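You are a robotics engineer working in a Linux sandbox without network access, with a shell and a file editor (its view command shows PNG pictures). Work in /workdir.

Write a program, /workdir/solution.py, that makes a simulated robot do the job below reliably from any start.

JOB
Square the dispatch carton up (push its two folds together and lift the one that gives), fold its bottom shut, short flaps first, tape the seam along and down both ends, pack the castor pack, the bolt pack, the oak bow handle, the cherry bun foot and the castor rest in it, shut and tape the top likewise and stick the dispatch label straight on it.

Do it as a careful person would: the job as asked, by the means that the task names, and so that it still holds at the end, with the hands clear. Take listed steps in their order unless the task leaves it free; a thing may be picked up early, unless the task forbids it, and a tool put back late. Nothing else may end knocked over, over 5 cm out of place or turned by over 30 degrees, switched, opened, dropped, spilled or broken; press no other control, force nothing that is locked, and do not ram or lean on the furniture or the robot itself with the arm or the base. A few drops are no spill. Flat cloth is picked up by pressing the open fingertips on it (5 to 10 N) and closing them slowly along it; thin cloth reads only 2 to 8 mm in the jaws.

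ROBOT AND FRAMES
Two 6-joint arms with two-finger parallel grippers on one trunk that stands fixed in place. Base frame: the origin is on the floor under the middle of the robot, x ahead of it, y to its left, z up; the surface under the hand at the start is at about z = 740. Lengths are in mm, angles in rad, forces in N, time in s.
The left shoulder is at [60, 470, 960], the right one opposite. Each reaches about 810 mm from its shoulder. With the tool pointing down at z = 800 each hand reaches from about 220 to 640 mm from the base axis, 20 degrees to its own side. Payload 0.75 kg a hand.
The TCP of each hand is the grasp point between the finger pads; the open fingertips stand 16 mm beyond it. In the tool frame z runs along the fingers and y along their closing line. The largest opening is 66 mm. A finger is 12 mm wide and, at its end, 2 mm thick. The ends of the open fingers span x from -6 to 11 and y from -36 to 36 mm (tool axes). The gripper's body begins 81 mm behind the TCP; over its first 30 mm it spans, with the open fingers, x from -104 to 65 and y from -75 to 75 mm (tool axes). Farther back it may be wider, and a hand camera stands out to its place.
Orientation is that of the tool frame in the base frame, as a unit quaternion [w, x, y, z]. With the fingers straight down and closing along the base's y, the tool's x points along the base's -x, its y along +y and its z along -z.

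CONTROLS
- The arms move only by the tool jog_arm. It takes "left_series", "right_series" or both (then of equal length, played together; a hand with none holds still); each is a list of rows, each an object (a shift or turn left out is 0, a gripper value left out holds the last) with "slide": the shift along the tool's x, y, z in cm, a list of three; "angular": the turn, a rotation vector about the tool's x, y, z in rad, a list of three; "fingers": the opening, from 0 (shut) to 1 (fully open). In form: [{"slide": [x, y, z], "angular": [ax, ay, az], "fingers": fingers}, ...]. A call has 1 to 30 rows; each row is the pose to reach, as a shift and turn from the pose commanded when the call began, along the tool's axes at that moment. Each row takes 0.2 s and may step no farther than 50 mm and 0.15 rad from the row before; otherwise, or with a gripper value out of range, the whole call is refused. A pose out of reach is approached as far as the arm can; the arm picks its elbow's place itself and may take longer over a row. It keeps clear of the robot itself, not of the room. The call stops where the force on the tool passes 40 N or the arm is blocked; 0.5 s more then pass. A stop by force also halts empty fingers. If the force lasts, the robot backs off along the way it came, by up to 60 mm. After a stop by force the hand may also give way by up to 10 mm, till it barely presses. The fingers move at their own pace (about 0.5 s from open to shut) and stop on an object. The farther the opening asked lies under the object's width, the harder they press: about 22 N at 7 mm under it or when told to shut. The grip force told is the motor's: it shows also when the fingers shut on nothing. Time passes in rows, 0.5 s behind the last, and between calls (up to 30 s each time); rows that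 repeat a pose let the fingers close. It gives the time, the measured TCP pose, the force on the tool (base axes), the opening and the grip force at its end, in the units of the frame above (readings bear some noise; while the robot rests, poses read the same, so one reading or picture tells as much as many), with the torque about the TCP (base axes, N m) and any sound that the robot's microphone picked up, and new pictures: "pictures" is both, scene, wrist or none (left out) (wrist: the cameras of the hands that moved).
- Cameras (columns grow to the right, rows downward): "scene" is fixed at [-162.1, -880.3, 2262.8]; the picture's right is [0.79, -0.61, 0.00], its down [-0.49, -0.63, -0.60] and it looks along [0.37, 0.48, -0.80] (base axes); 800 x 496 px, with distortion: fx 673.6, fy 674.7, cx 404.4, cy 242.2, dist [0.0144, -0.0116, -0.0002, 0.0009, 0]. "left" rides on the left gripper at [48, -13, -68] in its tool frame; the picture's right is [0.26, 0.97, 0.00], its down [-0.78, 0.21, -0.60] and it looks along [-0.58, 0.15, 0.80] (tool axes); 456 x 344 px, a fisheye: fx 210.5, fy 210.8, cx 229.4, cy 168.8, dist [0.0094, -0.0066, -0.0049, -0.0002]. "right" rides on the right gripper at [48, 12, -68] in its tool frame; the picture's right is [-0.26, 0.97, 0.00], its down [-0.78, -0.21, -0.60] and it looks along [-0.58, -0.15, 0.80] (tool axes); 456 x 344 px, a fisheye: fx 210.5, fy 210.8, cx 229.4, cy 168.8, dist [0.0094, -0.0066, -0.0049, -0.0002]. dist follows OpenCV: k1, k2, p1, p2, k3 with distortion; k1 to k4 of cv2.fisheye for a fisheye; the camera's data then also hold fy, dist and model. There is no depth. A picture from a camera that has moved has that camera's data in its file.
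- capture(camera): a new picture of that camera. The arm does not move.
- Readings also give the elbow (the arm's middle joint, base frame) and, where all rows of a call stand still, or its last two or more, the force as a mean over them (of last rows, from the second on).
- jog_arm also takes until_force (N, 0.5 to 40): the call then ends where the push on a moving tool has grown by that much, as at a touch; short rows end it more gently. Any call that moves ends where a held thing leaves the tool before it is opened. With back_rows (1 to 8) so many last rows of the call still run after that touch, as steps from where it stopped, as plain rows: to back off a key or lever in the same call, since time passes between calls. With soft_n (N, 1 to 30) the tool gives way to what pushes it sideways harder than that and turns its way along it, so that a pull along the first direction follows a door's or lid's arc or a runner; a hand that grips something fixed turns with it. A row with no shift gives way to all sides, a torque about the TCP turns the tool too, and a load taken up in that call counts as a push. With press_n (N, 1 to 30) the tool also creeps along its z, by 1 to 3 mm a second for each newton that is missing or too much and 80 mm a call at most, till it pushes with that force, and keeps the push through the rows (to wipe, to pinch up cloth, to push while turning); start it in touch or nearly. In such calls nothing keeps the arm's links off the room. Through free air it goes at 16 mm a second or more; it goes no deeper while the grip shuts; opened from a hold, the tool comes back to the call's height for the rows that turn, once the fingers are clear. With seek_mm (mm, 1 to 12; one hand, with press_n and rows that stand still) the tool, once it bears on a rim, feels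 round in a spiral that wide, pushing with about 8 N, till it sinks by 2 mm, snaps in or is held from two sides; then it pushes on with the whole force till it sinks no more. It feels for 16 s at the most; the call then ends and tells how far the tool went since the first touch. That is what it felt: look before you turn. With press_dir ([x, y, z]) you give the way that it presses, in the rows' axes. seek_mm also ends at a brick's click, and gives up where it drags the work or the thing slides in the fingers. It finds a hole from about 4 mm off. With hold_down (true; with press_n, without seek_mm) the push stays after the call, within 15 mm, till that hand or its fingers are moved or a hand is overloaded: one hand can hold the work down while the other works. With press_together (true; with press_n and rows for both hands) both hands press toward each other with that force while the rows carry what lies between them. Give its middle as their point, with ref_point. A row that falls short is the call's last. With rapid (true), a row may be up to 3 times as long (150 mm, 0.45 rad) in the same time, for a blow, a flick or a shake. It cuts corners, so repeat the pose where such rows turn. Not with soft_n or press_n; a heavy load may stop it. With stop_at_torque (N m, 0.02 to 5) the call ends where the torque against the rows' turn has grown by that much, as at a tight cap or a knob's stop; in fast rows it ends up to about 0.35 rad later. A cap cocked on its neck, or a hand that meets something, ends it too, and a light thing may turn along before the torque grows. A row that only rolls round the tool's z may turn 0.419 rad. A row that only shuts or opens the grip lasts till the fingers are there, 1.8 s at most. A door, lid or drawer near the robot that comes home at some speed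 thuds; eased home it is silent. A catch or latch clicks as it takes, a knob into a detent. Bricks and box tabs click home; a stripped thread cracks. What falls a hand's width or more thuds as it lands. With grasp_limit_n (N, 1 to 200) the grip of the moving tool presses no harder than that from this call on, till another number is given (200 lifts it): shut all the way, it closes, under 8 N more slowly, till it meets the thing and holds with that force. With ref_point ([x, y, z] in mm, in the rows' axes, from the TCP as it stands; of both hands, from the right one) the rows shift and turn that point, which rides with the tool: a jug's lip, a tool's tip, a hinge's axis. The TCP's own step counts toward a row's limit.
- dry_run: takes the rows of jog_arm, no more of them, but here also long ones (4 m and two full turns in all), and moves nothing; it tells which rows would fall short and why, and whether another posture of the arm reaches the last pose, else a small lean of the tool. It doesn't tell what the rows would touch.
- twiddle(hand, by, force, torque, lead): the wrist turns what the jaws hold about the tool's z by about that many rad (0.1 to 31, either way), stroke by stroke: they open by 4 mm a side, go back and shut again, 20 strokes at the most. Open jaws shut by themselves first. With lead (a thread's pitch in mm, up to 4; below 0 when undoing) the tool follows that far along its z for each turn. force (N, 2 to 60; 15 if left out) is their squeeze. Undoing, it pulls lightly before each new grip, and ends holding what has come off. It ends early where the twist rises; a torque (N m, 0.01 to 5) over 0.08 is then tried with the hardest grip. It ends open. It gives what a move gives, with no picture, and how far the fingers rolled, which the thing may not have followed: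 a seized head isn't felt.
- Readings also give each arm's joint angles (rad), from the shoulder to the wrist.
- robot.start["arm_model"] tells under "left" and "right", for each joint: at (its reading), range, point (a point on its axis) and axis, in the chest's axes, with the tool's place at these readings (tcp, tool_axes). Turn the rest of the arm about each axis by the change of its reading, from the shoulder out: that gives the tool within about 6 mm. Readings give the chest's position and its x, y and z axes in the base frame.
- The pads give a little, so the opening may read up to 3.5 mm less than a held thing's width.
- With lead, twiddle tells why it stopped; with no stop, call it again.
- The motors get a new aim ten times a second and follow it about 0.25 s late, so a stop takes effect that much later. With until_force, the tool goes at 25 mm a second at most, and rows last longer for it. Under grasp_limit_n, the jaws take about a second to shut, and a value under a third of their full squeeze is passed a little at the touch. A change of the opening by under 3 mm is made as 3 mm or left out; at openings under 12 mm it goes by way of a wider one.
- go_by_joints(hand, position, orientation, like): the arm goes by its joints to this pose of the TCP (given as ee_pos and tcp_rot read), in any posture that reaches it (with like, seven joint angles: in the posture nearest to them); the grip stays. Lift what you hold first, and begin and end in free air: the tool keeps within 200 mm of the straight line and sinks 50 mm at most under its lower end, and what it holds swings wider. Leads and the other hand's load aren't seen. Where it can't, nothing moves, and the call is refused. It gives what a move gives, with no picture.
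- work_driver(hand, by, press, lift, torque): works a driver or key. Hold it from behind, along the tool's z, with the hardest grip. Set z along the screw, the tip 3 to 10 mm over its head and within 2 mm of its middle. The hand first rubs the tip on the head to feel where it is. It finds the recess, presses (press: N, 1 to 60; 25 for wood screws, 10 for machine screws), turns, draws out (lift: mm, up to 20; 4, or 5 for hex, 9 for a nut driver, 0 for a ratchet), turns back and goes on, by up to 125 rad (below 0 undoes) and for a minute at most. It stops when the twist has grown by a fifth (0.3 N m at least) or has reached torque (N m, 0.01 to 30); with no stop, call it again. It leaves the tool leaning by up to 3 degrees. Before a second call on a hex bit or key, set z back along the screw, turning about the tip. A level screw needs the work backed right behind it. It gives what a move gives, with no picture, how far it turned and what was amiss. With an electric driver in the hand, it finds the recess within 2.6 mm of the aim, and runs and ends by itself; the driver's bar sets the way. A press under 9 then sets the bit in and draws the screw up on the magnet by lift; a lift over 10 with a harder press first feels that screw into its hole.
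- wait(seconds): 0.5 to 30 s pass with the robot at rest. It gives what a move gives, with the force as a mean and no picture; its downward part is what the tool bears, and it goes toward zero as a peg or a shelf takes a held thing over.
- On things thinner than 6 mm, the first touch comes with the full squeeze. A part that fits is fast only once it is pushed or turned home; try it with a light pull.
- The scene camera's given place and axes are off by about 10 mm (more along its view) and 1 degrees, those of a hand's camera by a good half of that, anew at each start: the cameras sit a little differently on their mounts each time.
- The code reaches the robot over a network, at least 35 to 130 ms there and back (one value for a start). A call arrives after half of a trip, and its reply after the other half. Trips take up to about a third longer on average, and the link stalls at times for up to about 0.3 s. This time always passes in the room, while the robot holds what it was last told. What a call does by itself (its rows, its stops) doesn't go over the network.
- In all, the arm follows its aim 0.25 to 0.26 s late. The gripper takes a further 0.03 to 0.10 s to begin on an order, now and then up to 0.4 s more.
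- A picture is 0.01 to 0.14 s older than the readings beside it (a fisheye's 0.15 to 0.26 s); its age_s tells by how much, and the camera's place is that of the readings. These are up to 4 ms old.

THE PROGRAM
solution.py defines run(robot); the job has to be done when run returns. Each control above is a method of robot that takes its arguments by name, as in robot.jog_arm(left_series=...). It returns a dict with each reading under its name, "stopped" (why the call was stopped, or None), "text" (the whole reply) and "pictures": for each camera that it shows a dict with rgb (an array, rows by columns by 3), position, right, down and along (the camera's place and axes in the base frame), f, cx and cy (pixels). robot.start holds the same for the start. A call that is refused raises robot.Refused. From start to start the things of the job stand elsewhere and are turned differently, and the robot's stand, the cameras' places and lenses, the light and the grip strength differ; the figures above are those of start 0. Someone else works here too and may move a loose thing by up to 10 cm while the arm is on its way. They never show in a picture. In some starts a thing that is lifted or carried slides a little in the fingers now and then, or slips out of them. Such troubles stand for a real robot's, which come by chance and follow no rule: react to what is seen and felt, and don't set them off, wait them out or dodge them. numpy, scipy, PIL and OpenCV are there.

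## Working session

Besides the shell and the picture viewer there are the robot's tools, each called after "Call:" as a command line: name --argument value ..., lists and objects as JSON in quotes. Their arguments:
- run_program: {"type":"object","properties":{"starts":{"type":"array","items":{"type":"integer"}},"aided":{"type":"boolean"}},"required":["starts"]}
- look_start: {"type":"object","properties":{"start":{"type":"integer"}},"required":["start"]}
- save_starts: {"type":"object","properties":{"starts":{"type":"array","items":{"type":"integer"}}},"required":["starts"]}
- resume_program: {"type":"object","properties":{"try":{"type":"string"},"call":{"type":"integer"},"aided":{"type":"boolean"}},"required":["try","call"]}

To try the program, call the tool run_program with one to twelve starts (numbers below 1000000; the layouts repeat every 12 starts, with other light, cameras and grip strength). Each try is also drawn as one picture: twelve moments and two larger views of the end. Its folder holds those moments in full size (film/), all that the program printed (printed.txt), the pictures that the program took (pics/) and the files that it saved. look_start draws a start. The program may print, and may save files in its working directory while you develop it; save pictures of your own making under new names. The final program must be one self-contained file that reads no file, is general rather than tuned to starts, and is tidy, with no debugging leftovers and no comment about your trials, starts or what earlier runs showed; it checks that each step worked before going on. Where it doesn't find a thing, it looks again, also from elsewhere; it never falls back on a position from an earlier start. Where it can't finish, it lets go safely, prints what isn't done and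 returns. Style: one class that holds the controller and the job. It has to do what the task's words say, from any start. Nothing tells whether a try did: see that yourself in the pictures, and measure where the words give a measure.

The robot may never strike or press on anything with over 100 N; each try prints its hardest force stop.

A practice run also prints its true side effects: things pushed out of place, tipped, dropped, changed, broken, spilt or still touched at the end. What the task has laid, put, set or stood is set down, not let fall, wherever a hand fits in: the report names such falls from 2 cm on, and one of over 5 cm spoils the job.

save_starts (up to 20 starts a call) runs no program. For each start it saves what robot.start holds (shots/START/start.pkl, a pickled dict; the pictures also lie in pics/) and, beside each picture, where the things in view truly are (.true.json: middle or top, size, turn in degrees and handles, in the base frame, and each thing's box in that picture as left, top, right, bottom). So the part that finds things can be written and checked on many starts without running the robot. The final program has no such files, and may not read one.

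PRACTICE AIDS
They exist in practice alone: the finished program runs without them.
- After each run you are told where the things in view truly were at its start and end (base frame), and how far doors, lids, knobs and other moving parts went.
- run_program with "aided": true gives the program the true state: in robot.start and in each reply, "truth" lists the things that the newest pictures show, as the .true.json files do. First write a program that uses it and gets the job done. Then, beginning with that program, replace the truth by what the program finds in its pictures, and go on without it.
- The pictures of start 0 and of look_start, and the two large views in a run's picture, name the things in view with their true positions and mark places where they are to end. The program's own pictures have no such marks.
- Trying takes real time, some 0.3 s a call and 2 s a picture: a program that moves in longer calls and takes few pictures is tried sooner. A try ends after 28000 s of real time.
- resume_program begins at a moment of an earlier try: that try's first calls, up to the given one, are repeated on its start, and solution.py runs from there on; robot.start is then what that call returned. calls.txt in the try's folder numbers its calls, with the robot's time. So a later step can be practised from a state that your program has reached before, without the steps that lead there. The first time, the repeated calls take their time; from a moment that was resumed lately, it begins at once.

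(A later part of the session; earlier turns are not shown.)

Call:
run_program --starts '[156,157,158,159,160,161,162,163,164,165,166,167]'

```text
start 156: the program ran to its end; ended at 773 s after 403 calls; force stops 0; side effects: none; picture: runs/127_start156/film.png
truly, at the start (base frame, mm): dispatch carton middle [472.0, 57.0, 742.0], turned -105.0 degrees; castor pack middle [459.0, 400.0, 757.0], turned 156.0 degrees; dispatch carton inside top [429.0, 69.0, 828.0], turned -105.0 degrees; bolt pack middle [565.0, 266.0, 755.0], turned -123.0 degrees; oak bow handle middle [423.0, 285.0, 755.0], turned 104.0 degrees; cherry bun foot middle [670.0, 282.0, 759.0], turned -176.0 degrees; castor rest middle [324.0, 363.0, 749.0], turned -139.0 degrees; dispatch label middle [462.0, -498.0, 815.0], turned -86.0 degrees; dispatch carton back bottom flap middle [336.0, -82.0, 752.0], turned to 0.0 degrees (shut 90.0, open 0.0); dispatch carton right bottom flap middle [331.0, -116.0, 745.0], turned to -0.0 degrees (shut 90.0, open 0.0); dispatch carton back wall middle [427.0, -107.0, 752.0], turned to 178.0 degrees (shut 90.0, open 0.0); dispatch carton right wall middle [417.0, -141.0, 745.0], turned to 2.0 degrees (shut 90.0, open 0.0); dispatch carton front bottom flap middle [382.0, 82.0, 742.0], turned to 0.0 degrees (shut 90.0, open 0.0); dispatch carton left bottom flap middle [395.0, 115.0, 749.0], turned to 0.0 degrees (shut 90.0, open 0.0); dispatch carton back top flap middle [517.0, -132.0, 752.0], turned to 0.0 degrees (shut 90.0, open 0.0); dispatch carton right top flap middle [504.0, -165.0, 745.0], turned to -0.0 degrees (shut 90.0, open 0.0)
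truly, at the end (base frame, mm): dispatch label middle [379.0, -81.0, 845.0], turned 44.0 degrees; dispatch carton back top flap middle [377.0, -79.0, 843.0], turned to 90.2 degrees (shut 90.0, open 0.0); dispatch carton left top flap middle [356.0, 7.0, 839.0], turned to 89.9 degrees (shut 90.0, open 0.0); dispatch carton front top flap middle [442.0, -20.0, 843.0], turned to 90.2 degrees (shut 90.0, open 0.0); dispatch carton right top flap middle [464.0, -107.0, 839.0], turned to 89.9 degrees (shut 90.0, open 0.0); dispatch carton back wall middle [346.0, -109.0, 792.0], turned to 89.7 degrees (shut 90.0, open 0.0); dispatch carton left wall middle [326.0, 39.0, 792.0], turned to 90.3 degrees (shut 90.0, open 0.0); dispatch carton right wall middle [493.0, -139.0, 792.0], turned to 90.3 degrees (shut 90.0, open 0.0); red tape gun middle [528.0, -309.0, 769.0], turned 1.0 degrees; label feeder middle [488.0, -496.0, 777.0], turned -86.0 degrees
truly, parts that move: dispatch carton back bottom flap turns from 90 (shut) to 0 (open) degrees: 0 at the start, 0 to 90.3 on the way, 90 at the end; dispatch carton right bottom flap turns from 90 (shut) to 0 (open) degrees: -0 at the start, -0 to 147.1 on the way, 89.7 at the end; dispatch carton back wall turns from 90 (shut) to 0 (open) degrees: 178 at the start, 45 to 178 on the way, 89.7 at the end; dispatch carton right wall turns from 90 (shut) to 0 (open) degrees: 2 at the start, 2 to 135 on the way, 90.3 at the end; dispatch carton front bottom flap turns from 90 (shut) to 0 (open) degrees: 0 at the start, -0.1 to 90.3 on the way, 90 at the end; dispatch carton left bottom flap turns from 90 (shut) to 0 (open) degrees: 0 at the start, 0 to 147.5 on the way, 89.7 at the end; dispatch carton back top flap turns from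 90 (shut) to 0 (open) degrees: 0 at the start, -1.6 to 90.3 on the way, 90.2 at the end; dispatch carton right top flap turns from 90 (shut) to 0 (open) degrees: -0 at the start, -0 to 147 on the way, 89.9 at the end
The carton is packed, taped and labelled.

start 157: the program ran to its end; ended at 805 s after 412 calls; force stops 0; side effects: none; picture: runs/127_start157/film.png
truly, at the start (base frame, mm): dispatch carton middle [424.0, 24.0, 742.0], turned -74.0 degrees; castor pack middle [605.0, 327.0, 757.0], turned 137.0 degrees; dispatch carton inside top [381.0, 11.0, 828.0], turned -74.0 degrees; bolt pack middle [493.0, 248.0, 755.0], turned 21.0 degrees; oak bow handle middle [442.0, 413.0, 755.0], turned 50.0 degrees; cherry bun foot middle [310.0, 375.0, 759.0], turned -11.0 degrees; castor rest middle [387.0, 275.0, 749.0], turned 28.0 degrees; dispatch label middle [418.0, -533.0, 815.0], turned -76.0 degrees; dispatch carton front bottom flap middle [334.0, -3.0, 742.0], turned to 0.0 degrees (shut 90.0, open 0.0); dispatch carton left bottom flap middle [328.0, 32.0, 749.0], turned to 0.0 degrees (shut 90.0, open 0.0); dispatch carton back bottom flap middle [382.0, -166.0, 752.0], turned to 0.0 degrees (shut 90.0, open 0.0); dispatch carton left wall middle [414.0, 58.0, 749.0], turned to 2.0 degrees (shut 90.0, open 0.0); dispatch carton back wall middle [472.0, -139.0, 752.0], turned to 178.0 degrees (shut 90.0, open 0.0); dispatch carton right bottom flap middle [396.0, -198.0, 745.0], turned to -0.0 degrees (shut 90.0, open 0.0); dispatch carton right wall middle [482.0, -173.0, 745.0], turned to 2.0 degrees (shut 90.0, open 0.0); dispatch carton left top flap middle [500.0, 83.0, 749.0], turned to 0.0 degrees (shut 90.0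, open 0.0)
truly, at the end (base frame, mm): dispatch carton middle [468.0, 11.0, 792.0], turned -46.0 degrees; dispatch label middle [379.0, -81.0, 845.0], turned 44.0 degrees; dispatch carton back top flap middle [375.0, -81.0, 843.0], turned to 90.2 degrees (shut 90.0, open 0.0); dispatch carton front top flap middle [437.0, -19.0, 843.0], turned to 90.2 degrees (shut 90.0, open 0.0); dispatch carton left top flap middle [351.0, 7.0, 839.0], turned to 89.9 degrees (shut 90.0, open 0.0); dispatch carton right top flap middle [460.0, -107.0, 839.0], turned to 89.9 degrees (shut 90.0, open 0.0); dispatch carton back wall middle [344.0, -111.0, 792.0], turned to 90.5 degrees (shut 90.0, open 0.0); dispatch carton left wall middle [321.0, 38.0, 792.0], turned to 89.5 degrees (shut 90.0, open 0.0); dispatch carton right wall middle [490.0, -138.0, 792.0], turned to 89.5 degrees (shut 90.0, open 0.0); red tape gun middle [481.0, -340.0, 769.0], turned 0.0 degrees; label feeder middle [444.0, -527.0, 777.0], turned -76.0 degrees
truly, parts that move: dispatch carton front bottom flap turns from 90 (shut) to 0 (open) degrees: 0 at the start, -0.5 to 90.3 on the way, 90 at the end; dispatch carton left bottom flap turns from 90 (shut) to 0 (open) degrees: 0 at the start, 0 to 147.9 on the way, 89.7 at the end; dispatch carton back bottom flap turns from 90 (shut) to 0 (open) degrees: 0 at the start, 0 to 90.3 on the way, 90 at the end; dispatch carton left wall turns from 90 (shut) to 0 (open) degrees: 2 at the start, 2 to 135 on the way, 89.5 at the end; dispatch carton back wall turns from 90 (shut) to 0 (open) degrees: 178 at the start, 45 to 178 on the way, 90.5 at the end; dispatch carton right bottom flap turns from 90 (shut) to 0 (open) degrees: -0 at the start, -0.3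 to 147.3 on the way, 89.7 at the end; dispatch carton right wall turns from 90 (shut) to 0 (open) degrees: 2 at the start, 2 to 135 on the way, 89.5 at the end; dispatch carton left top flap turns from 90 (shut) to 0 (open) degrees: 0 at the start, 0 to 147 on the way, 89.9 at the end
Setback at 393 s: the castor pack was not gripped properly.
The carton is packed, taped and labelled.

start 158: the program ran to its end; ended at 823 s after 439 calls; force stops 0; side effects: none; picture: runs/127_start158/film.png
truly, at the start (base frame, mm): dispatch carton middle [503.0, 18.0, 742.0], turned -106.0 degrees; castor pack middle [547.0, 270.0, 757.0], turned 10.0 degrees; dispatch carton inside top [460.0, 31.0, 828.0], turned -106.0 degrees; bolt pack middle [555.0, 386.0, 755.0], turned 56.0 degrees; oak bow handle middle [428.0, 295.0, 755.0], turned -97.0 degrees; cherry bun foot middle [360.0, 216.0, 759.0], turned -51.0 degrees; castor rest middle [354.0, 338.0, 749.0], turned 138.0 degrees; dispatch label middle [678.0, -512.0, 815.0], turned -82.0 degrees; dispatch carton back bottom flap middle [365.0, -118.0, 752.0], turned to 0.0 degrees (shut 90.0, open 0.0); dispatch carton back wall middle [455.0, -145.0, 752.0], turned to 178.0 degrees (shut 90.0, open 0.0); dispatch carton front bottom flap middle [413.0, 45.0, 742.0], turned to 0.0 degrees (shut 90.0, open 0.0); dispatch carton left bottom flap middle [426.0, 77.0, 749.0], turned to 0.0 degrees (shut 90.0, open 0.0); dispatch carton left wall middle [513.0, 52.0, 749.0], turned to 2.0 degrees (shut 90.0, open 0.0); dispatch carton back top flap middle [545.0, -171.0, 752.0], turned to 0.0 degrees (shut 90.0, open 0.0); dispatch carton front top flap middle [593.0, -8.0, 742.0], turned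 to 0.0 degrees (shut 90.0, open 0.0); dispatch carton left top flap middle [599.0, 26.0, 749.0], turned to 0.0 degrees (shut 90.0, open 0.0)
truly, at the end (base frame, mm): dispatch carton middle [470.0, 12.0, 792.0], turned -46.0 degrees; dispatch label middle [379.0, -81.0, 845.0], turned 44.0 degrees; dispatch carton back top flap middle [380.0, -82.0, 843.0], turned to 90.2 degrees (shut 90.0, open 0.0); dispatch carton left top flap middle [356.0, 7.0, 839.0], turned to 89.9 degrees (shut 90.0, open 0.0); dispatch carton front top flap middle [439.0, -18.0, 843.0], turned to 90.2 degrees (shut 90.0, open 0.0); dispatch carton right top flap middle [463.0, -108.0, 839.0], turned to 89.9 degrees (shut 90.0, open 0.0); dispatch carton back wall middle [349.0, -112.0, 792.0], turned to 91.7 degrees (shut 90.0, open 0.0); dispatch carton left wall middle [325.0, 37.0, 792.0], turned to 88.3 degrees (shut 90.0, open 0.0); dispatch carton right wall middle [494.0, -138.0, 792.0], turned to 88.3 degrees (shut 90.0, open 0.0); red tape gun middle [559.0, -338.0, 769.0], turned -7.0 degrees
truly, parts that move: dispatch carton back bottom flap turns from 90 (shut) to 0 (open) degrees: 0 at the start, -1.5 to 90.3 on the way, 90 at the end; dispatch carton back wall turns from 90 (shut) to 0 (open) degrees: 178 at the start, 45 to 178 on the way, 91.7 at the end; dispatch carton front bottom flap turns from 90 (shut) to 0 (open) degrees: 0 at the start, -1.5 to 90.3 on the way, 90 at the end; dispatch carton left bottom flap turns from 90 (shut) to 0 (open) degrees: 0 at the start, 0 to 147.4 on the way, 89.7 at the end; dispatch carton left wall turns from 90 (shut) to 0 (open) degrees: 2 at the start, 2 to 135 on the way, 88.3 at the end; dispatch carton back top flap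 turns from 90 (shut) to 0 (open) degrees: 0 at the start, -1.5 to 90.3 on the way, 90.2 at the end; dispatch carton front top flap turns from 90 (shut) to 0 (open) degrees: 0 at the start, 0 to 90.3 on the way, 90.2 at the end; dispatch carton left top flap turns from 90 (shut) to 0 (open) degrees: 0 at the start, 0 to 147.1 on the way, 89.9 at the end
Setback at 214 s: a move ended early: stopped in row 9 (right hand): the held thing left the tool; the commanded pose is now the measured one.
Setback at 539 s: a move ended early: stopped in row 8 (left hand): the held thing left the tool; the commanded pose is now the measured one.
The carton is packed, taped and labelled.

start 159: the program ran to its end; ended at 825 s after 423 calls; force stops 0; side effects: none; picture: runs/127_start159/film.png
truly, at the start (base frame, mm): dispatch carton middle [491.0, 16.0, 742.0], turned -111.0 degrees; castor pack middle [647.0, 286.0, 757.0], turned -155.0 degrees; dispatch carton inside top [449.0, 32.0, 828.0], turned -111.0 degrees; bolt pack middle [469.0, 291.0, 755.0], turned 47.0 degrees; oak bow handle middle [533.0, 409.0, 755.0], turned 169.0 degrees; cherry bun foot middle [372.0, 220.0, 759.0], turned -95.0 degrees; castor rest middle [377.0, 318.0, 749.0], turned 26.0 degrees; dispatch label middle [580.0, -527.0, 815.0], turned -94.0 degrees; dispatch carton back bottom flap middle [342.0, -108.0, 752.0], turned to 0.0 degrees (shut 90.0, open 0.0); dispatch carton left bottom flap middle [420.0, 81.0, 749.0], turned to 0.0 degrees (shut 90.0, open 0.0); dispatch carton front bottom flap middle [403.0, 50.0, 742.0], turned to 0.0 degrees (shut 90.0, open 0.0); dispatch carton back wall middle [429.0, -142.0, 752.0], turned to 178.0 degrees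 (shut 90.0, open 0.0); dispatch carton left wall middle [503.0, 49.0, 749.0], turned to 2.0 degrees (shut 90.0, open 0.0); dispatch carton left top flap middle [587.0, 16.0, 749.0], turned to 0.0 degrees (shut 90.0, open 0.0); dispatch carton back top flap middle [517.0, -176.0, 752.0], turned to 0.0 degrees (shut 90.0, open 0.0); dispatch carton front top flap middle [578.0, -18.0, 742.0], turned to 0.0 degrees (shut 90.0, open 0.0)
truly, at the end (base frame, mm): dispatch carton middle [469.0, 5.0, 792.0], turned -46.0 degrees; dispatch label middle [372.0, -85.0, 845.0], turned 44.0 degrees; dispatch carton back top flap middle [375.0, -86.0, 843.0], turned to 90.1 degrees (shut 90.0, open 0.0); dispatch carton left top flap middle [352.0, 1.0, 839.0], turned to 89.9 degrees (shut 90.0, open 0.0); dispatch carton front top flap middle [437.0, -25.0, 843.0], turned to 90.2 degrees (shut 90.0, open 0.0); dispatch carton right top flap middle [461.0, -112.0, 839.0], turned to 89.9 degrees (shut 90.0, open 0.0); dispatch carton back wall middle [344.0, -116.0, 792.0], turned to 90.3 degrees (shut 90.0, open 0.0); dispatch carton left wall middle [322.0, 32.0, 792.0], turned to 89.7 degrees (shut 90.0, open 0.0); dispatch carton right wall middle [491.0, -143.0, 792.0], turned to 89.7 degrees (shut 90.0, open 0.0); red tape gun middle [566.0, -374.0, 769.0], turned -4.0 degrees
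truly, parts that move: dispatch carton back bottom flap turns from 90 (shut) to 0 (open) degrees: 0 at the start, -1.5 to 90.3 on the way, 90 at the end; dispatch carton left bottom flap turns from 90 (shut) to 0 (open) degrees: 0 at the start, 0 to 148.3 on the way, 89.7 at the end; dispatch carton front bottom flap turns from 90 (shut) to 0 (open) degrees: 0 at the start, -1.4 to 90.3 on the way, 90 at the end; dispatch carton back wall turns from 90 (shut) to 0 (open) degrees: 178 at the start, 45 to 178 on the way, 90.3 at the end; dispatch carton left wall turns from 90 (shut) to 0 (open) degrees: 2 at the start, 2 to 135 on the way, 89.7 at the end; dispatch carton left top flap turns from 90 (shut) to 0 (open) degrees: 0 at the start, 0 to 147.1 on the way, 89.9 at the end; dispatch carton back top flap turns from 90 (shut) to 0 (open) degrees: 0 at the start, -1.5 to 90.3 on the way, 90.1 at the end; dispatch carton front top flap turns from 90 (shut) to 0 (open) degrees: 0 at the start, -0.5 to 90.3 on the way, 90.2 at the end
Setback at 523 s: the castor rest is not where it was.
The carton is packed, taped and labelled.

start 160: the program crashed; ended at 1 s after 1 calls; force stops 0; side effects: none; picture: runs/127_start160/film.png
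truly, at the start (base frame, mm): dispatch carton middle [408.0, 36.0, 742.0], turned -96.0 degrees; castor pack middle [517.0, 269.0, 757.0], turned 110.0 degrees; dispatch carton inside top [363.0, 40.0, 828.0], turned -96.0 degrees; bolt pack middle [626.0, 336.0, 755.0], turned -111.0 degrees; oak bow handle middle [408.0, 376.0, 755.0], turned 41.0 degrees; cherry bun foot middle [358.0, 230.0, 759.0], turned 155.0 degrees; castor rest middle [265.0, 303.0, 749.0], turned -136.0 degrees; dispatch label middle [411.0, -520.0, 815.0], turned -85.0 degrees; dispatch carton back bottom flap middle [297.0, -123.0, 752.0], turned to 0.0 degrees (shut 90.0, open 0.0); dispatch carton front bottom flap middle [314.0, 46.0, 742.0], turned to 0.0 degrees (shut 90.0, open 0.0); dispatch carton left bottom flap middle [322.0, 80.0, 749.0], turned to 0.0 degrees (shut 90.0, open 0.0); dispatch carton back wall middle [390.0, -133.0, 752.0], turned to 178.0 degrees (shut 90.0, open 0.0); dispatch carton left wall middle [411.0, 71.0, 749.0], turned to 2.0 degrees (shut 90.0, open 0.0); dispatch carton back top flap middle [483.0, -143.0, 752.0], turned to 0.0 degrees (shut 90.0, open 0.0); dispatch carton front top flap middle [501.0, 26.0, 742.0], turned to 0.0 degrees (shut 90.0, open 0.0); dispatch carton left top flap middle [501.0, 61.0, 749.0], turned to 0.0 degrees (shut 90.0, open 0.0)
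truly, at the end (base frame, mm): dispatch carton middle [408.0, 36.0, 742.0], turned -96.0 degrees; castor pack middle [517.0, 269.0, 757.0], turned 110.0 degrees; dispatch carton inside top [363.0, 40.0, 828.0], turned -96.0 degrees; bolt pack middle [626.0, 336.0, 755.0], turned -111.0 degrees; oak bow handle middle [408.0, 376.0, 755.0], turned 41.0 degrees; cherry bun foot middle [358.0, 230.0, 759.0], turned 155.0 degrees; castor rest middle [265.0, 303.0, 749.0], turned -136.0 degrees; dispatch label middle [411.0, -520.0, 815.0], turned -85.0 degrees; dispatch carton back bottom flap middle [297.0, -123.0, 752.0], turned to 0.0 degrees (shut 90.0, open 0.0); dispatch carton front bottom flap middle [314.0, 46.0, 742.0], turned to 0.0 degrees (shut 90.0, open 0.0); dispatch carton left bottom flap middle [322.0, 80.0, 749.0], turned to 0.0 degrees (shut 90.0, open 0.0); dispatch carton back wall middle [390.0, -133.0, 752.0], turned to 178.0 degrees (shut 90.0, open 0.0); dispatch carton left wall middle [411.0, 71.0, 749.0], turned to 2.0 degrees (shut 90.0, open 0.0); dispatch carton back top flap middle [483.0, -143.0, 752.0], turned to 0.0 degrees (shut 90.0, open 0.0); dispatch carton front top flap middle [501.0, 26.0, 742.0], turned to 0.0 degrees (shut 90.0, open 0.0); dispatch carton left top flap middle [501.0, 61.0, 749.0], turned to 0.0 degrees (shut 90.0, open 0.0)
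truly, parts that move: dispatch carton back bottom flap turns from 90 (shut) to 0 (open) degrees: 0 at the start, 0 to 0 on the way, 0 at the end; dispatch carton front bottom flap turns from 90 (shut) to 0 (open) degrees: 0 at the start, 0 to 0 on the way, 0 at the end; dispatch carton left bottom flap turns from 90 (shut) to 0 (open) degrees: 0 at the start, 0 to 0 on the way, 0 at the end; dispatch carton back wall turns from 90 (shut) to 0 (open) degrees: 178 at the start, 178 to 178 on the way, 178 at the end; dispatch carton left wall turns from 90 (shut) to 0 (open) degrees: 2 at the start, 2 to 2 on the way, 2 at the end; dispatch carton back top flap turns from 90 (shut) to 0 (open) degrees: 0 at the start, 0 to 0 on the way, 0 at the end; dispatch carton front top flap turns from 90 (shut) to 0 (open) degrees: 0 at the start, 0 to 0 on the way, 0 at the end; dispatch carton left top flap turns from 90 (shut) to 0 (open) degrees: 0 at the start, 0 to 0 on the way, 0 at the end
Traceback (most recent call last):
  File "solution.py", line 1925, in run
    CartonJob(robot).run()
    ~~~~~~~~~~~~~~~~~~~~^^
  File "solution.py", line 1916, in run
    step()
    ~~~~^^
  File "solution.py", line 1115, in square_up
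    self.flat = np.r_[self.calibrate(), 2]
                      ~~~~~~~~~~~~~~^^
  File "solution.py", line 910, in calibrate
    self.jump(h, self.posture(h, [(self.pose(h)[0] + 30 * Z, DOWN)])[1])
    ~~~~~~~~~^^^^^^^^^^^^^^^^^^^^^^^^^^^^^^^^^^^^^^^^^^^^^^^^^^^^^^^^^^^
  File "solution.py", line 730, in jump
    if abs(q[4]) < 0.25:
           ~^^^
TypeError: 'NoneType' object is not subscriptable

start 161: the program ran to its end; ended at 793 s after 400 calls; force stops 0; side effects: none; picture: runs/127_start161/film.png
truly, at the start (base frame, mm): dispatch carton middle [445.0, 53.0, 742.0], turned -93.0 degrees; castor pack middle [416.0, 231.0, 757.0], turned 28.0 degrees; dispatch carton inside top [401.0, 54.0, 828.0], turned -93.0 degrees; bolt pack middle [571.0, 262.0, 755.0], turned 15.0 degrees; oak bow handle middle [515.0, 415.0, 755.0], turned -36.0 degrees; cherry bun foot middle [646.0, 376.0, 759.0], turned -87.0 degrees; castor rest middle [375.0, 312.0, 749.0], turned -89.0 degrees; dispatch label middle [629.0, -521.0, 815.0], turned -92.0 degrees; dispatch carton back bottom flap middle [344.0, -113.0, 752.0], turned to 0.0 degrees (shut 90.0, open 0.0); dispatch carton front bottom flap middle [352.0, 57.0, 742.0], turned to 0.0 degrees (shut 90.0, open 0.0); dispatch carton back wall middle [438.0, -117.0, 752.0], turned to 178.0 degrees (shut 90.0, open 0.0); dispatch carton left bottom flap middle [357.0, 92.0, 749.0], turned to 0.0 degrees (shut 90.0, open 0.0); dispatch carton left wall middle [447.0, 88.0, 749.0], turned to 2.0 degrees (shut 90.0, open 0.0); dispatch carton back top flap middle [532.0, -121.0, 752.0], turned to 0.0 degrees (shut 90.0, open 0.0); dispatch carton front top flap middle [539.0, 48.0, 742.0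], turned to 0.0 degrees (shut 90.0, open 0.0); dispatch carton left top flap middle [537.0, 84.0, 749.0], turned to 0.0 degrees (shut 90.0, open 0.0)
truly, at the end (base frame, mm): dispatch carton middle [476.0, 7.0, 792.0], turned -45.0 degrees; dispatch label middle [385.0, -85.0, 845.0], turned 44.0 degrees; dispatch carton back top flap middle [381.0, -82.0, 843.0], turned to 90.2 degrees (shut 90.0, open 0.0); dispatch carton left top flap middle [357.0, 3.0, 839.0], turned to 89.9 degrees (shut 90.0, open 0.0); dispatch carton front top flap middle [445.0, -23.0, 843.0], turned to 90.2 degrees (shut 90.0, open 0.0); dispatch carton right top flap middle [469.0, -108.0, 839.0], turned to 89.9 degrees (shut 90.0, open 0.0); dispatch carton back wall middle [350.0, -112.0, 792.0], turned to 89.0 degrees (shut 90.0, open 0.0); dispatch carton left wall middle [327.0, 34.0, 792.0], turned to 91.0 degrees (shut 90.0, open 0.0); dispatch carton right wall middle [499.0, -139.0, 792.0], turned to 91.0 degrees (shut 90.0, open 0.0); red tape gun middle [497.0, -303.0, 769.0], turned 3.0 degrees; leaflet middle [801.0, 67.0, 873.0], turned -98.0 degrees
truly, parts that move: dispatch carton back bottom flap turns from 90 (shut) to 0 (open) degrees: 0 at the start, 0 to 90.3 on the way, 90 at the end; dispatch carton front bottom flap turns from 90 (shut) to 0 (open) degrees: 0 at the start, 0 to 90.3 on the way, 90 at the end; dispatch carton back wall turns from 90 (shut) to 0 (open) degrees: 178 at the start, 45 to 178 on the way, 89 at the end; dispatch carton left bottom flap turns from 90 (shut) to 0 (open) degrees: 0 at the start, 0 to 147.8 on the way, 89.7 at the end; dispatch carton left wall turns from 90 (shut) to 0 (open) degrees: 2 at the start, 2 to 135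 on the way, 91 at the end; dispatch carton back top flap turns from 90 (shut) to 0 (open) degrees: 0 at the start, -1.6 to 90.3 on the way, 90.2 at the end; dispatch carton front top flap turns from 90 (shut) to 0 (open) degrees: 0 at the start, 0 to 90.3 on the way, 90.2 at the end; dispatch carton left top flap turns from 90 (shut) to 0 (open) degrees: 0 at the start, 0 to 147.1 on the way, 89.9 at the end
The carton is packed, taped and labelled.

start 162: the program ran to its end; ended at 854 s after 428 calls; force stops 0; side effects: none; picture: runs/127_start162/film.png
truly, at the start (base frame, mm): dispatch carton middle [490.0, 40.0, 742.0], turned -90.0 degrees; castor pack middle [709.0, 243.0, 757.0], turned -111.0 degrees; dispatch carton inside top [445.0, 40.0, 828.0], turned -90.0 degrees; bolt pack middle [554.0, 308.0, 755.0], turned 55.0 degrees; oak bow handle middle [440.0, 267.0, 755.0], turned -149.0 degrees; cherry bun foot middle [407.0, 397.0, 759.0], turned -148.0 degrees; castor rest middle [327.0, 278.0, 749.0], turned -41.0 degrees; dispatch label middle [575.0, -490.0, 815.0], turned -90.0 degrees; dispatch carton back bottom flap middle [396.0, -130.0, 752.0], turned to 0.0 degrees (shut 90.0, open 0.0); dispatch carton front bottom flap middle [396.0, 40.0, 742.0], turned to 0.0 degrees (shut 90.0, open 0.0); dispatch carton left bottom flap middle [400.0, 75.0, 749.0], turned to 0.0 degrees (shut 90.0, open 0.0); dispatch carton back wall middle [490.0, -130.0, 752.0], turned to 178.0 degrees (shut 90.0, open 0.0); dispatch carton left wall middle [490.0, 75.0, 749.0], turned to 2.0 degrees (shut 90.0, open 0.0); dispatch carton back top flap middle [584.0, -130.0, 752.0], turned to 0.0 degrees (shut 90.0, open 0.0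); dispatch carton front top flap middle [584.0, 40.0, 742.0], turned to 0.0 degrees (shut 90.0, open 0.0); dispatch carton left top flap middle [580.0, 75.0, 749.0], turned to 0.0 degrees (shut 90.0, open 0.0)
truly, at the end (base frame, mm): dispatch carton middle [475.0, 7.0, 792.0], turned -46.0 degrees; dispatch label middle [380.0, -81.0, 845.0], turned 44.0 degrees; dispatch carton back top flap middle [383.0, -86.0, 843.0], turned to 90.2 degrees (shut 90.0, open 0.0); dispatch carton front top flap middle [444.0, -23.0, 843.0], turned to 90.2 degrees (shut 90.0, open 0.0); dispatch carton left top flap middle [360.0, 3.0, 839.0], turned to 89.9 degrees (shut 90.0, open 0.0); dispatch carton right top flap middle [467.0, -112.0, 839.0], turned to 89.9 degrees (shut 90.0, open 0.0); dispatch carton back wall middle [352.0, -115.0, 792.0], turned to 91.3 degrees (shut 90.0, open 0.0); dispatch carton left wall middle [329.0, 34.0, 792.0], turned to 88.7 degrees (shut 90.0, open 0.0); dispatch carton right wall middle [497.0, -142.0, 792.0], turned to 88.7 degrees (shut 90.0, open 0.0); red tape gun middle [497.0, -351.0, 769.0], turned 0.0 degrees; label feeder middle [601.0, -490.0, 777.0], turned -90.0 degrees
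truly, parts that move: dispatch carton back bottom flap turns from 90 (shut) to 0 (open) degrees: 0 at the start, 0 to 90.3 on the way, 90 at the end; dispatch carton front bottom flap turns from 90 (shut) to 0 (open) degrees: 0 at the start, -0.1 to 90.3 on the way, 90 at the end; dispatch carton left bottom flap turns from 90 (shut) to 0 (open) degrees: 0 at the start, 0 to 147.2 on the way, 89.7 at the end; dispatch carton back wall turns from 90 (shut) to 0 (open) degrees: 178 at the start, 45 to 178 on the way, 91.3 at the end; dispatch carton left wall turns from 90 (shut) to 0 (open) degrees: 2 at the start, 2 to 135 on the way, 88.7 at the end; dispatch carton back top flap turns from 90 (shut) to 0 (open) degrees: 0 at the start, -1.8 to 90.3 on the way, 90.2 at the end; dispatch carton front top flap turns from 90 (shut) to 0 (open) degrees: 0 at the start, 0 to 90.3 on the way, 90.2 at the end; dispatch carton left top flap turns from 90 (shut) to 0 (open) degrees: 0 at the start, 0 to 147.1 on the way, 89.9 at the end
Setback at 224 s: a move ended early: stopped in row 17 (right hand): the held thing left the tool; the commanded pose is now the measured one.
The carton is packed, taped and labelled.

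start 163: the program crashed; ended at 1 s after 1 calls; force stops 0; side effects: none; picture: runs/127_start163/film.png
truly, at the start (base frame, mm): dispatch carton middle [386.0, 64.0, 742.0], turned -89.0 degrees; castor pack middle [464.0, 357.0, 757.0], turned 163.0 degrees; dispatch carton inside top [342.0, 64.0, 828.0], turned -89.0 degrees; bolt pack middle [363.0, 249.0, 755.0], turned 115.0 degrees; oak bow handle middle [298.0, 413.0, 755.0], turned -171.0 degrees; cherry bun foot middle [489.0, 244.0, 759.0], turned -170.0 degrees; castor rest middle [571.0, 243.0, 749.0], turned 67.0 degrees; dispatch label middle [606.0, -395.0, 815.0], turned -95.0 degrees; dispatch carton back bottom flap middle [295.0, -107.0, 752.0], turned to 0.0 degrees (shut 90.0, open 0.0); dispatch carton front bottom flap middle [292.0, 63.0, 742.0], turned to 0.0 degrees (shut 90.0, open 0.0); dispatch carton left bottom flap middle [296.0, 98.0, 749.0], turned to 0.0 degrees (shut 90.0, open 0.0); dispatch carton back wall middle [389.0, -105.0, 752.0], turned to 178.0 degrees (shut 90.0, open 0.0); dispatch carton right bottom flap middle [299.0, -142.0, 745.0], turned to -0.0 degrees (shut 90.0, open 0.0); dispatch carton left wall middle [386.0, 100.0, 749.0], turned to 2.0 degrees (shut 90.0, open 0.0); dispatch carton right wall middle [389.0, -141.0, 745.0], turned to 2.0 degrees (shut 90.0, open 0.0); dispatch carton left top flap middle [476.0, 101.0, 749.0], turned to 0.0 degrees (shut 90.0, open 0.0)
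truly, at the end (base frame, mm): dispatch carton middle [386.0, 64.0, 742.0], turned -89.0 degrees; castor pack middle [464.0, 357.0, 757.0], turned 163.0 degrees; dispatch carton inside top [342.0, 64.0, 828.0], turned -89.0 degrees; bolt pack middle [363.0, 249.0, 755.0], turned 115.0 degrees; oak bow handle middle [298.0, 413.0, 755.0], turned -171.0 degrees; cherry bun foot middle [489.0, 244.0, 759.0], turned -170.0 degrees; castor rest middle [571.0, 243.0, 749.0], turned 67.0 degrees; dispatch label middle [606.0, -395.0, 815.0], turned -95.0 degrees; dispatch carton back bottom flap middle [295.0, -107.0, 752.0], turned to 0.0 degrees (shut 90.0, open 0.0); dispatch carton front bottom flap middle [292.0, 63.0, 742.0], turned to 0.0 degrees (shut 90.0, open 0.0); dispatch carton left bottom flap middle [296.0, 98.0, 749.0], turned to 0.0 degrees (shut 90.0, open 0.0); dispatch carton back wall middle [389.0, -105.0, 752.0], turned to 178.0 degrees (shut 90.0, open 0.0); dispatch carton right bottom flap middle [299.0, -142.0, 745.0], turned to -0.0 degrees (shut 90.0, open 0.0); dispatch carton left wall middle [386.0, 100.0, 749.0], turned to 2.0 degrees (shut 90.0, open 0.0); dispatch carton right wall middle [389.0, -141.0, 745.0], turned to 2.0 degrees (shut 90.0, open 0.0); dispatch carton back top flap middle [482.0, -104.0, 752.0], turned to 0.0 degrees (shut 90.0, open 0.0)
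truly, parts that move: dispatch carton back bottom flap turns from 90 (shut) to 0 (open) degrees: 0 at the start, 0 to 0 on the way, 0 at the end; dispatch carton front bottom flap turns from 90 (shut) to 0 (open) degrees: 0 at the start, 0 to 0 on the way, 0 at the end; dispatch carton left bottom flap turns from 90 (shut) to 0 (open) degrees: 0 at the start, 0 to 0 on the way, 0 at the end; dispatch carton back wall turns from 90 (shut) to 0 (open) degrees: 178 at the start, 178 to 178 on the way, 178 at the end; dispatch carton right bottom flap turns from 90 (shut) to 0 (open) degrees: -0 at the start, -0 to -0 on the way, -0 at the end; dispatch carton left wall turns from 90 (shut) to 0 (open) degrees: 2 at the start, 2 to 2 on the way, 2 at the end; dispatch carton right wall turns from 90 (shut) to 0 (open) degrees: 2 at the start, 2 to 2 on the way, 2 at the end; dispatch carton left top flap turns from 90 (shut) to 0 (open) degrees: 0 at the start, 0 to 0 on the way, 0 at the end
Traceback (most recent call last):
  File "solution.py", line 1925, in run
    CartonJob(robot).run()
    ~~~~~~~~~~~~~~~~~~~~^^
  File "solution.py", line 1916, in run
    step()
    ~~~~^^
  File "solution.py", line 1115, in square_up
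    self.flat = np.r_[self.calibrate(), 2]
                      ~~~~~~~~~~~~~~^^
  File "solution.py", line 910, in calibrate
    self.jump(h, self.posture(h, [(self.pose(h)[0] + 30 * Z, DOWN)])[1])
    ~~~~~~~~~^^^^^^^^^^^^^^^^^^^^^^^^^^^^^^^^^^^^^^^^^^^^^^^^^^^^^^^^^^^
  File "solution.py", line 730, in jump
    if abs(q[4]) < 0.25:
           ~^^^
TypeError: 'NoneType' object is not subscriptable

start 164: the program ran to its end; ended at 820 s after 412 calls; force stops 0; side effects: none; picture: runs/127_start164/film.png
truly, at the start (base frame, mm): dispatch carton middle [440.0, 41.0, 742.0], turned -77.0 degrees; castor pack middle [655.0, 288.0, 757.0], turned 87.0 degrees; dispatch carton inside top [396.0, 31.0, 828.0], turned -77.0 degrees; bolt pack middle [538.0, 231.0, 755.0], turned -165.0 degrees; oak bow handle middle [416.0, 266.0, 755.0], turned 16.0 degrees; cherry bun foot middle [507.0, 446.0, 759.0], turned 22.0 degrees; castor rest middle [401.0, 347.0, 749.0], turned -48.0 degrees; dispatch label middle [547.0, -513.0, 815.0], turned -88.0 degrees; dispatch carton back bottom flap middle [387.0, -146.0, 752.0], turned to 0.0 degrees (shut 90.0, open 0.0); dispatch carton front bottom flap middle [348.0, 20.0, 742.0], turned to 0.0 degrees (shut 90.0, open 0.0); dispatch carton right bottom flap middle [398.0, -179.0, 745.0], turned to -0.0 degrees (shut 90.0, open 0.0); dispatch carton left bottom flap middle [344.0, 55.0, 749.0], turned to 0.0 degrees (shut 90.0, open 0.0); dispatch carton back wall middle [478.0, -124.0, 752.0], turned to 178.0 degrees (shut 90.0, open 0.0); dispatch carton left wall middle [432.0, 75.0, 749.0], turned to 2.0 degrees (shut 90.0, open 0.0); dispatch carton back top flap middle [569.0, -103.0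, 752.0], turned to 0.0 degrees (shut 90.0, open 0.0); dispatch carton front top flap middle [531.0, 62.0, 742.0], turned to 0.0 degrees (shut 90.0, open 0.0)
truly, at the end (base frame, mm): dispatch carton middle [466.0, 13.0, 792.0], turned -45.0 degrees; dispatch label middle [369.0, -76.0, 845.0], turned 45.0 degrees; dispatch carton back top flap middle [372.0, -78.0, 843.0], turned to 90.1 degrees (shut 90.0, open 0.0); dispatch carton front top flap middle [435.0, -18.0, 843.0], turned to 90.2 degrees (shut 90.0, open 0.0); dispatch carton left top flap middle [348.0, 8.0, 839.0], turned to 89.9 degrees (shut 90.0, open 0.0); dispatch carton right top flap middle [460.0, -103.0, 839.0], turned to 89.9 degrees (shut 90.0, open 0.0); dispatch carton back wall middle [342.0, -109.0, 792.0], turned to 89.6 degrees (shut 90.0, open 0.0); dispatch carton left wall middle [318.0, 38.0, 792.0], turned to 90.4 degrees (shut 90.0, open 0.0); dispatch carton right wall middle [490.0, -134.0, 792.0], turned to 90.4 degrees (shut 90.0, open 0.0); red tape gun middle [559.0, -339.0, 769.0], turned -3.0 degrees; label feeder middle [573.0, -512.0, 777.0], turned -88.0 degrees
truly, parts that move: dispatch carton back bottom flap turns from 90 (shut) to 0 (open) degrees: 0 at the start, 0 to 90.3 on the way, 90 at the end; dispatch carton front bottom flap turns from 90 (shut) to 0 (open) degrees: 0 at the start, -0.2 to 90.3 on the way, 90 at the end; dispatch carton right bottom flap turns from 90 (shut) to 0 (open) degrees: -0 at the start, -0.8 to 147.3 on the way, 89.7 at the end; dispatch carton left bottom flap turns from 90 (shut) to 0 (open) degrees: 0 at the start, 0 to 147.8 on the way, 89.7 at the end; dispatch carton back wall turns from 90 (shut) to 0 (open)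 degrees: 178 at the start, 45 to 178 on the way, 89.6 at the end; dispatch carton left wall turns from 90 (shut) to 0 (open) degrees: 2 at the start, 2 to 135 on the way, 90.4 at the end; dispatch carton back top flap turns from 90 (shut) to 0 (open) degrees: 0 at the start, -1.4 to 90.3 on the way, 90.1 at the end; dispatch carton front top flap turns from 90 (shut) to 0 (open) degrees: 0 at the start, 0 to 90.3 on the way, 90.2 at the end
Setback at 456 s: a finger came down on the oak bow handle.
The carton is packed, taped and labelled.

start 165: the program ran to its end; ended at 836 s after 423 calls; force stops 0; side effects: none; picture: runs/127_start165/film.png
truly, at the start (base frame, mm): castor pack middle [703.0, 250.0, 757.0], turned 24.0 degrees; dispatch carton inside top [444.0, 72.0, 828.0], turned -92.0 degrees; bolt pack middle [426.0, 306.0, 755.0], turned 176.0 degrees; oak bow handle middle [503.0, 432.0, 755.0], turned -30.0 degrees; cherry bun foot middle [686.0, 160.0, 759.0], turned 110.0 degrees; castor rest middle [582.0, 293.0, 749.0], turned 8.0 degrees; dispatch label middle [738.0, -459.0, 815.0], turned -74.0 degrees; dispatch carton back bottom flap middle [389.0, -96.0, 752.0], turned to 0.0 degrees (shut 90.0, open 0.0); dispatch carton right bottom flap middle [392.0, -132.0, 745.0], turned to -0.0 degrees (shut 90.0, open 0.0); dispatch carton back wall middle [483.0, -99.0, 752.0], turned to 178.0 degrees (shut 90.0, open 0.0); dispatch carton front bottom flap middle [395.0, 73.0, 742.0], turned to 0.0 degrees (shut 90.0, open 0.0); dispatch carton right wall middle [482.0, -135.0, 745.0], turned to 2.0 degrees (shut 90.0, open 0.0); dispatch carton left bottom flap middle [400.0, 108.0, 749.0], turned to 0.0 degrees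 (shut 90.0, open 0.0); dispatch carton left wall middle [489.0, 106.0, 749.0], turned to 2.0 degrees (shut 90.0, open 0.0); dispatch carton back top flap middle [577.0, -102.0, 752.0], turned to 0.0 degrees (shut 90.0, open 0.0); dispatch carton right top flap middle [572.0, -137.0, 745.0], turned to -0.0 degrees (shut 90.0, open 0.0)
truly, at the end (base frame, mm): dispatch carton middle [477.0, 15.0, 792.0], turned -46.0 degrees; dispatch label middle [387.0, -78.0, 845.0], turned 45.0 degrees; dispatch carton back top flap middle [387.0, -79.0, 843.0], turned to 90.2 degrees (shut 90.0, open 0.0); dispatch carton front top flap middle [446.0, -15.0, 843.0], turned to 90.2 degrees (shut 90.0, open 0.0); dispatch carton left top flap middle [362.0, 10.0, 839.0], turned to 89.9 degrees (shut 90.0, open 0.0); dispatch carton right top flap middle [471.0, -104.0, 839.0], turned to 89.9 degrees (shut 90.0, open 0.0); dispatch carton back wall middle [356.0, -110.0, 792.0], turned to 91.6 degrees (shut 90.0, open 0.0); dispatch carton left wall middle [331.0, 40.0, 792.0], turned to 88.4 degrees (shut 90.0, open 0.0); dispatch carton right wall middle [502.0, -134.0, 792.0], turned to 88.4 degrees (shut 90.0, open 0.0); red tape gun middle [652.0, -291.0, 769.0], turned -1.0 degrees
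truly, parts that move: dispatch carton back bottom flap turns from 90 (shut) to 0 (open) degrees: 0 at the start, -0.3 to 90.3 on the way, 90 at the end; dispatch carton right bottom flap turns from 90 (shut) to 0 (open) degrees: -0 at the start, -0 to 147.5 on the way, 89.7 at the end; dispatch carton back wall turns from 90 (shut) to 0 (open) degrees: 178 at the start, 45 to 178 on the way, 91.6 at the end; dispatch carton front bottom flap turns from 90 (shut) to 0 (open) degrees: 0 at the start, -0.2 to 90.3 on the way, 90 at the end; dispatch carton right wall turns from 90 (shut) to 0 (open) degrees: 2 at the start, 2 to 135 on the way, 88.4 at the end; dispatch carton left bottom flap turns from 90 (shut) to 0 (open) degrees: 0 at the start, 0 to 147.9 on the way, 89.7 at the end; dispatch carton left wall turns from 90 (shut) to 0 (open) degrees: 2 at the start, 2 to 135 on the way, 88.4 at the end; dispatch carton back top flap turns from 90 (shut) to 0 (open) degrees: 0 at the start, -1.5 to 90.3 on the way, 90.2 at the end
Setback at 400 s: the castor pack is not where it was.
The carton is packed, taped and labelled.

start 166: the program ran to its end; ended at 780 s after 403 calls; force stops 0; side effects: none; picture: runs/127_start166/film.png
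truly, at the start (base frame, mm): dispatch carton middle [440.0, 40.0, 742.0], turned -90.0 degrees; castor pack middle [640.0, 226.0, 757.0], turned 125.0 degrees; dispatch carton inside top [395.0, 40.0, 828.0], turned -90.0 degrees; bolt pack middle [482.0, 369.0, 755.0], turned -172.0 degrees; oak bow handle middle [429.0, 223.0, 755.0], turned -171.0 degrees; cherry bun foot middle [325.0, 225.0, 759.0], turned -90.0 degrees; castor rest middle [356.0, 353.0, 749.0], turned -173.0 degrees; dispatch label middle [525.0, -490.0, 815.0], turned -90.0 degrees; dispatch carton back bottom flap middle [346.0, -130.0, 752.0], turned to 0.0 degrees (shut 90.0, open 0.0); dispatch carton front bottom flap middle [346.0, 40.0, 742.0], turned to 0.0 degrees (shut 90.0, open 0.0); dispatch carton left bottom flap middle [350.0, 75.0, 749.0], turned to 0.0 degrees (shut 90.0, open 0.0); dispatch carton left wall middle [440.0, 75.0, 749.0], turned to 2.0 degrees (shut 90.0, open 0.0); dispatch carton back wall middle [440.0, -130.0, 752.0], turned to 178.0 degrees (shut 90.0, open 0.0); dispatch carton left top flap middle [530.0, 75.0, 749.0], turned to 0.0 degrees (shut 90.0, open 0.0); dispatch carton front top flap middle [534.0, 40.0, 742.0], turned to 0.0 degrees (shut 90.0, open 0.0); dispatch carton back top flap middle [534.0, -130.0, 752.0], turned to 0.0 degrees (shut 90.0, open 0.0)
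truly, at the end (base frame, mm): dispatch carton middle [469.0, 16.0, 792.0], turned -46.0 degrees; dispatch label middle [374.0, -74.0, 845.0], turned 44.0 degrees; dispatch carton back top flap middle [375.0, -74.0, 843.0], turned to 90.2 degrees (shut 90.0, open 0.0); dispatch carton left top flap middle [352.0, 13.0, 839.0], turned to 89.9 degrees (shut 90.0, open 0.0); dispatch carton front top flap middle [437.0, -14.0, 843.0], turned to 90.2 degrees (shut 90.0, open 0.0); dispatch carton right top flap middle [460.0, -101.0, 839.0], turned to 89.9 degrees (shut 90.0, open 0.0); dispatch carton back wall middle [344.0, -104.0, 792.0], turned to 90.4 degrees (shut 90.0, open 0.0); dispatch carton left wall middle [322.0, 44.0, 792.0], turned to 89.6 degrees (shut 90.0, open 0.0); dispatch carton right wall middle [490.0, -132.0, 792.0], turned to 89.6 degrees (shut 90.0, open 0.0); red tape gun middle [452.0, -355.0, 769.0], turned -5.0 degrees; label feeder middle [551.0, -490.0, 777.0], turned -90.0 degrees; leaflet middle [799.0, -50.0, 873.0], turned -90.0 degrees
truly, parts that move: dispatch carton back bottom flap turns from 90 (shut) to 0 (open) degrees: 0 at the start, 0 to 90.3 on the way, 90 at the end; dispatch carton front bottom flap turns from 90 (shut) to 0 (open) degrees: 0 at the start, -0.2 to 90.3 on the way, 90 at the end; dispatch carton left bottom flap turns from 90 (shut) to 0 (open) degrees: 0 at the start, 0 to 147.6 on the way, 89.7 at the end; dispatch carton left wall turns from 90 (shut) to 0 (open) degrees: 2 at the start, 2 to 134.5 on the way, 89.6 at the end; dispatch carton back wall turns from 90 (shut) to 0 (open) degrees: 178 at the start, 45.5 to 178 on the way, 90.4 at the end; dispatch carton left top flap turns from 90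 (shut) to 0 (open) degrees: 0 at the start, 0 to 147.1 on the way, 89.9 at the end; dispatch carton front top flap turns from 90 (shut) to 0 (open) degrees: 0 at the start, -0.1 to 90.3 on the way, 90.2 at the end; dispatch carton back top flap turns from 90 (shut) to 0 (open) degrees: 0 at the start, -1.5 to 90.3 on the way, 90.2 at the end
The carton is packed, taped and labelled.

start 167: the program ran to its end; ended at 702 s after 381 calls; force stops 0; side effects: none; picture: runs/127_start167/film.png
truly, at the start (base frame, mm): castor pack middle [683.0, 342.0, 757.0], turned -152.0 degrees; dispatch carton inside top [430.0, 19.0, 828.0], turned -102.0 degrees; bolt pack middle [466.0, 283.0, 755.0], turned -44.0 degrees; oak bow handle middle [673.0, 146.0, 755.0], turned -48.0 degrees; cherry bun foot middle [538.0, 418.0, 759.0], turned 165.0 degrees; castor rest middle [366.0, 281.0, 749.0], turned -48.0 degrees; dispatch label middle [444.0, -547.0, 815.0], turned -63.0 degrees; dispatch carton left bottom flap middle [393.0, 62.0, 749.0], turned to 0.0 degrees (shut 90.0, open 0.0); dispatch carton front bottom flap middle [382.0, 29.0, 742.0], turned to 0.0 degrees (shut 90.0, open 0.0); dispatch carton left wall middle [481.0, 44.0, 749.0], turned to 2.0 degrees (shut 90.0, open 0.0); dispatch carton back bottom flap middle [347.0, -137.0, 752.0], turned to 0.0 degrees (shut 90.0, open 0.0); dispatch carton right bottom flap middle [344.0, -173.0, 745.0], turned to -0.0 degrees (shut 90.0, open 0.0); dispatch carton back wall middle [439.0, -157.0, 752.0], turned to 178.0 degrees (shut 90.0, open 0.0); dispatch carton left top flap middle [569.0, 26.0, 749.0], turned to 0.0 degrees (shut 90.0, open 0.0); dispatch carton right wall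 middle [432.0, -191.0, 745.0], turned to 2.0 degrees (shut 90.0, open 0.0); dispatch carton front top flap middle [566.0, -10.0, 742.0], turned to 0.0 degrees (shut 90.0, open 0.0)
truly, at the end (base frame, mm): dispatch carton middle [480.0, -19.0, 792.0], turned -43.0 degrees; castor pack middle [465.0, -42.0, 764.0], turned 133.0 degrees; dispatch label middle [444.0, -547.0, 815.0], turned -63.0 degrees; dispatch carton back top flap middle [388.0, -124.0, 869.0], turned to 52.6 degrees (shut 90.0, open 0.0); dispatch carton right top flap middle [480.0, -138.0, 840.0], turned to 88.3 degrees (shut 90.0, open 0.0); dispatch carton right wall middle [512.0, -166.0, 792.0], turned to 89.0 degrees (shut 90.0, open 0.0); dispatch carton front top flap middle [457.0, -45.0, 869.0], turned to 53.3 degrees (shut 90.0, open 0.0); label feeder middle [467.0, -535.0, 777.0], turned -63.0 degrees; dispatch carton back wall middle [365.0, -149.0, 792.0], turned to 91.0 degrees (shut 90.0, open 0.0); red tape gun middle [652.0, -201.0, 767.0], turned -70.0 degrees; dispatch carton right bottom flap middle [480.0, -138.0, 745.0], turned to 89.7 degrees (shut 90.0, open 0.0); dispatch carton left top flap middle [365.0, -30.0, 840.0], turned to 88.2 degrees (shut 90.0, open 0.0)
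truly, parts that move: dispatch carton left bottom flap turns from 90 (shut) to 0 (open) degrees: 0 at the start, 0 to 147.5 on the way, 89.7 at the end; dispatch carton front bottom flap turns from 90 (shut) to 0 (open) degrees: 0 at the start, -1.4 to 90.3 on the way, 90 at the end; dispatch carton left wall turns from 90 (shut) to 0 (open) degrees: 2 at the start, 2 to 135 on the way, 89 at the end; dispatch carton back bottom flap turns from 90 (shut) to 0 (open) degrees: 0 at the start, -1 to 90.3 on the way, 90 at the end; dispatch carton right bottom flap turns from 90 (shut) to 0 (open) degrees: -0 at the start, -0 to 147.1 on the way, 89.7 at the end; dispatch carton back wall turns from 90 (shut) to 0 (open) degrees: 178 at the start, 45 to 178 on the way, 91 at the end; dispatch carton left top flap turns from 90 (shut) to 0 (open) degrees: 0 at the start, 0 to 147.1 on the way, 88.2 at the end; dispatch carton right wall turns from 90 (shut) to 0 (open) degrees: 2 at the start, 2 to 135 on the way, 89 at the end
Setback at 621 s: a move ended early: stopped in row 11 (right hand): the held thing left the tool; the commanded pose is now the measured one.
Setback at 639 s: the tape gun was not found.
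Setback at 656 s: the tape gun was not found.
Setback at 673 s: the tape gun was not found.
Not done: stopped because the tape gun was not found; still to do: tape the top, label it.
```

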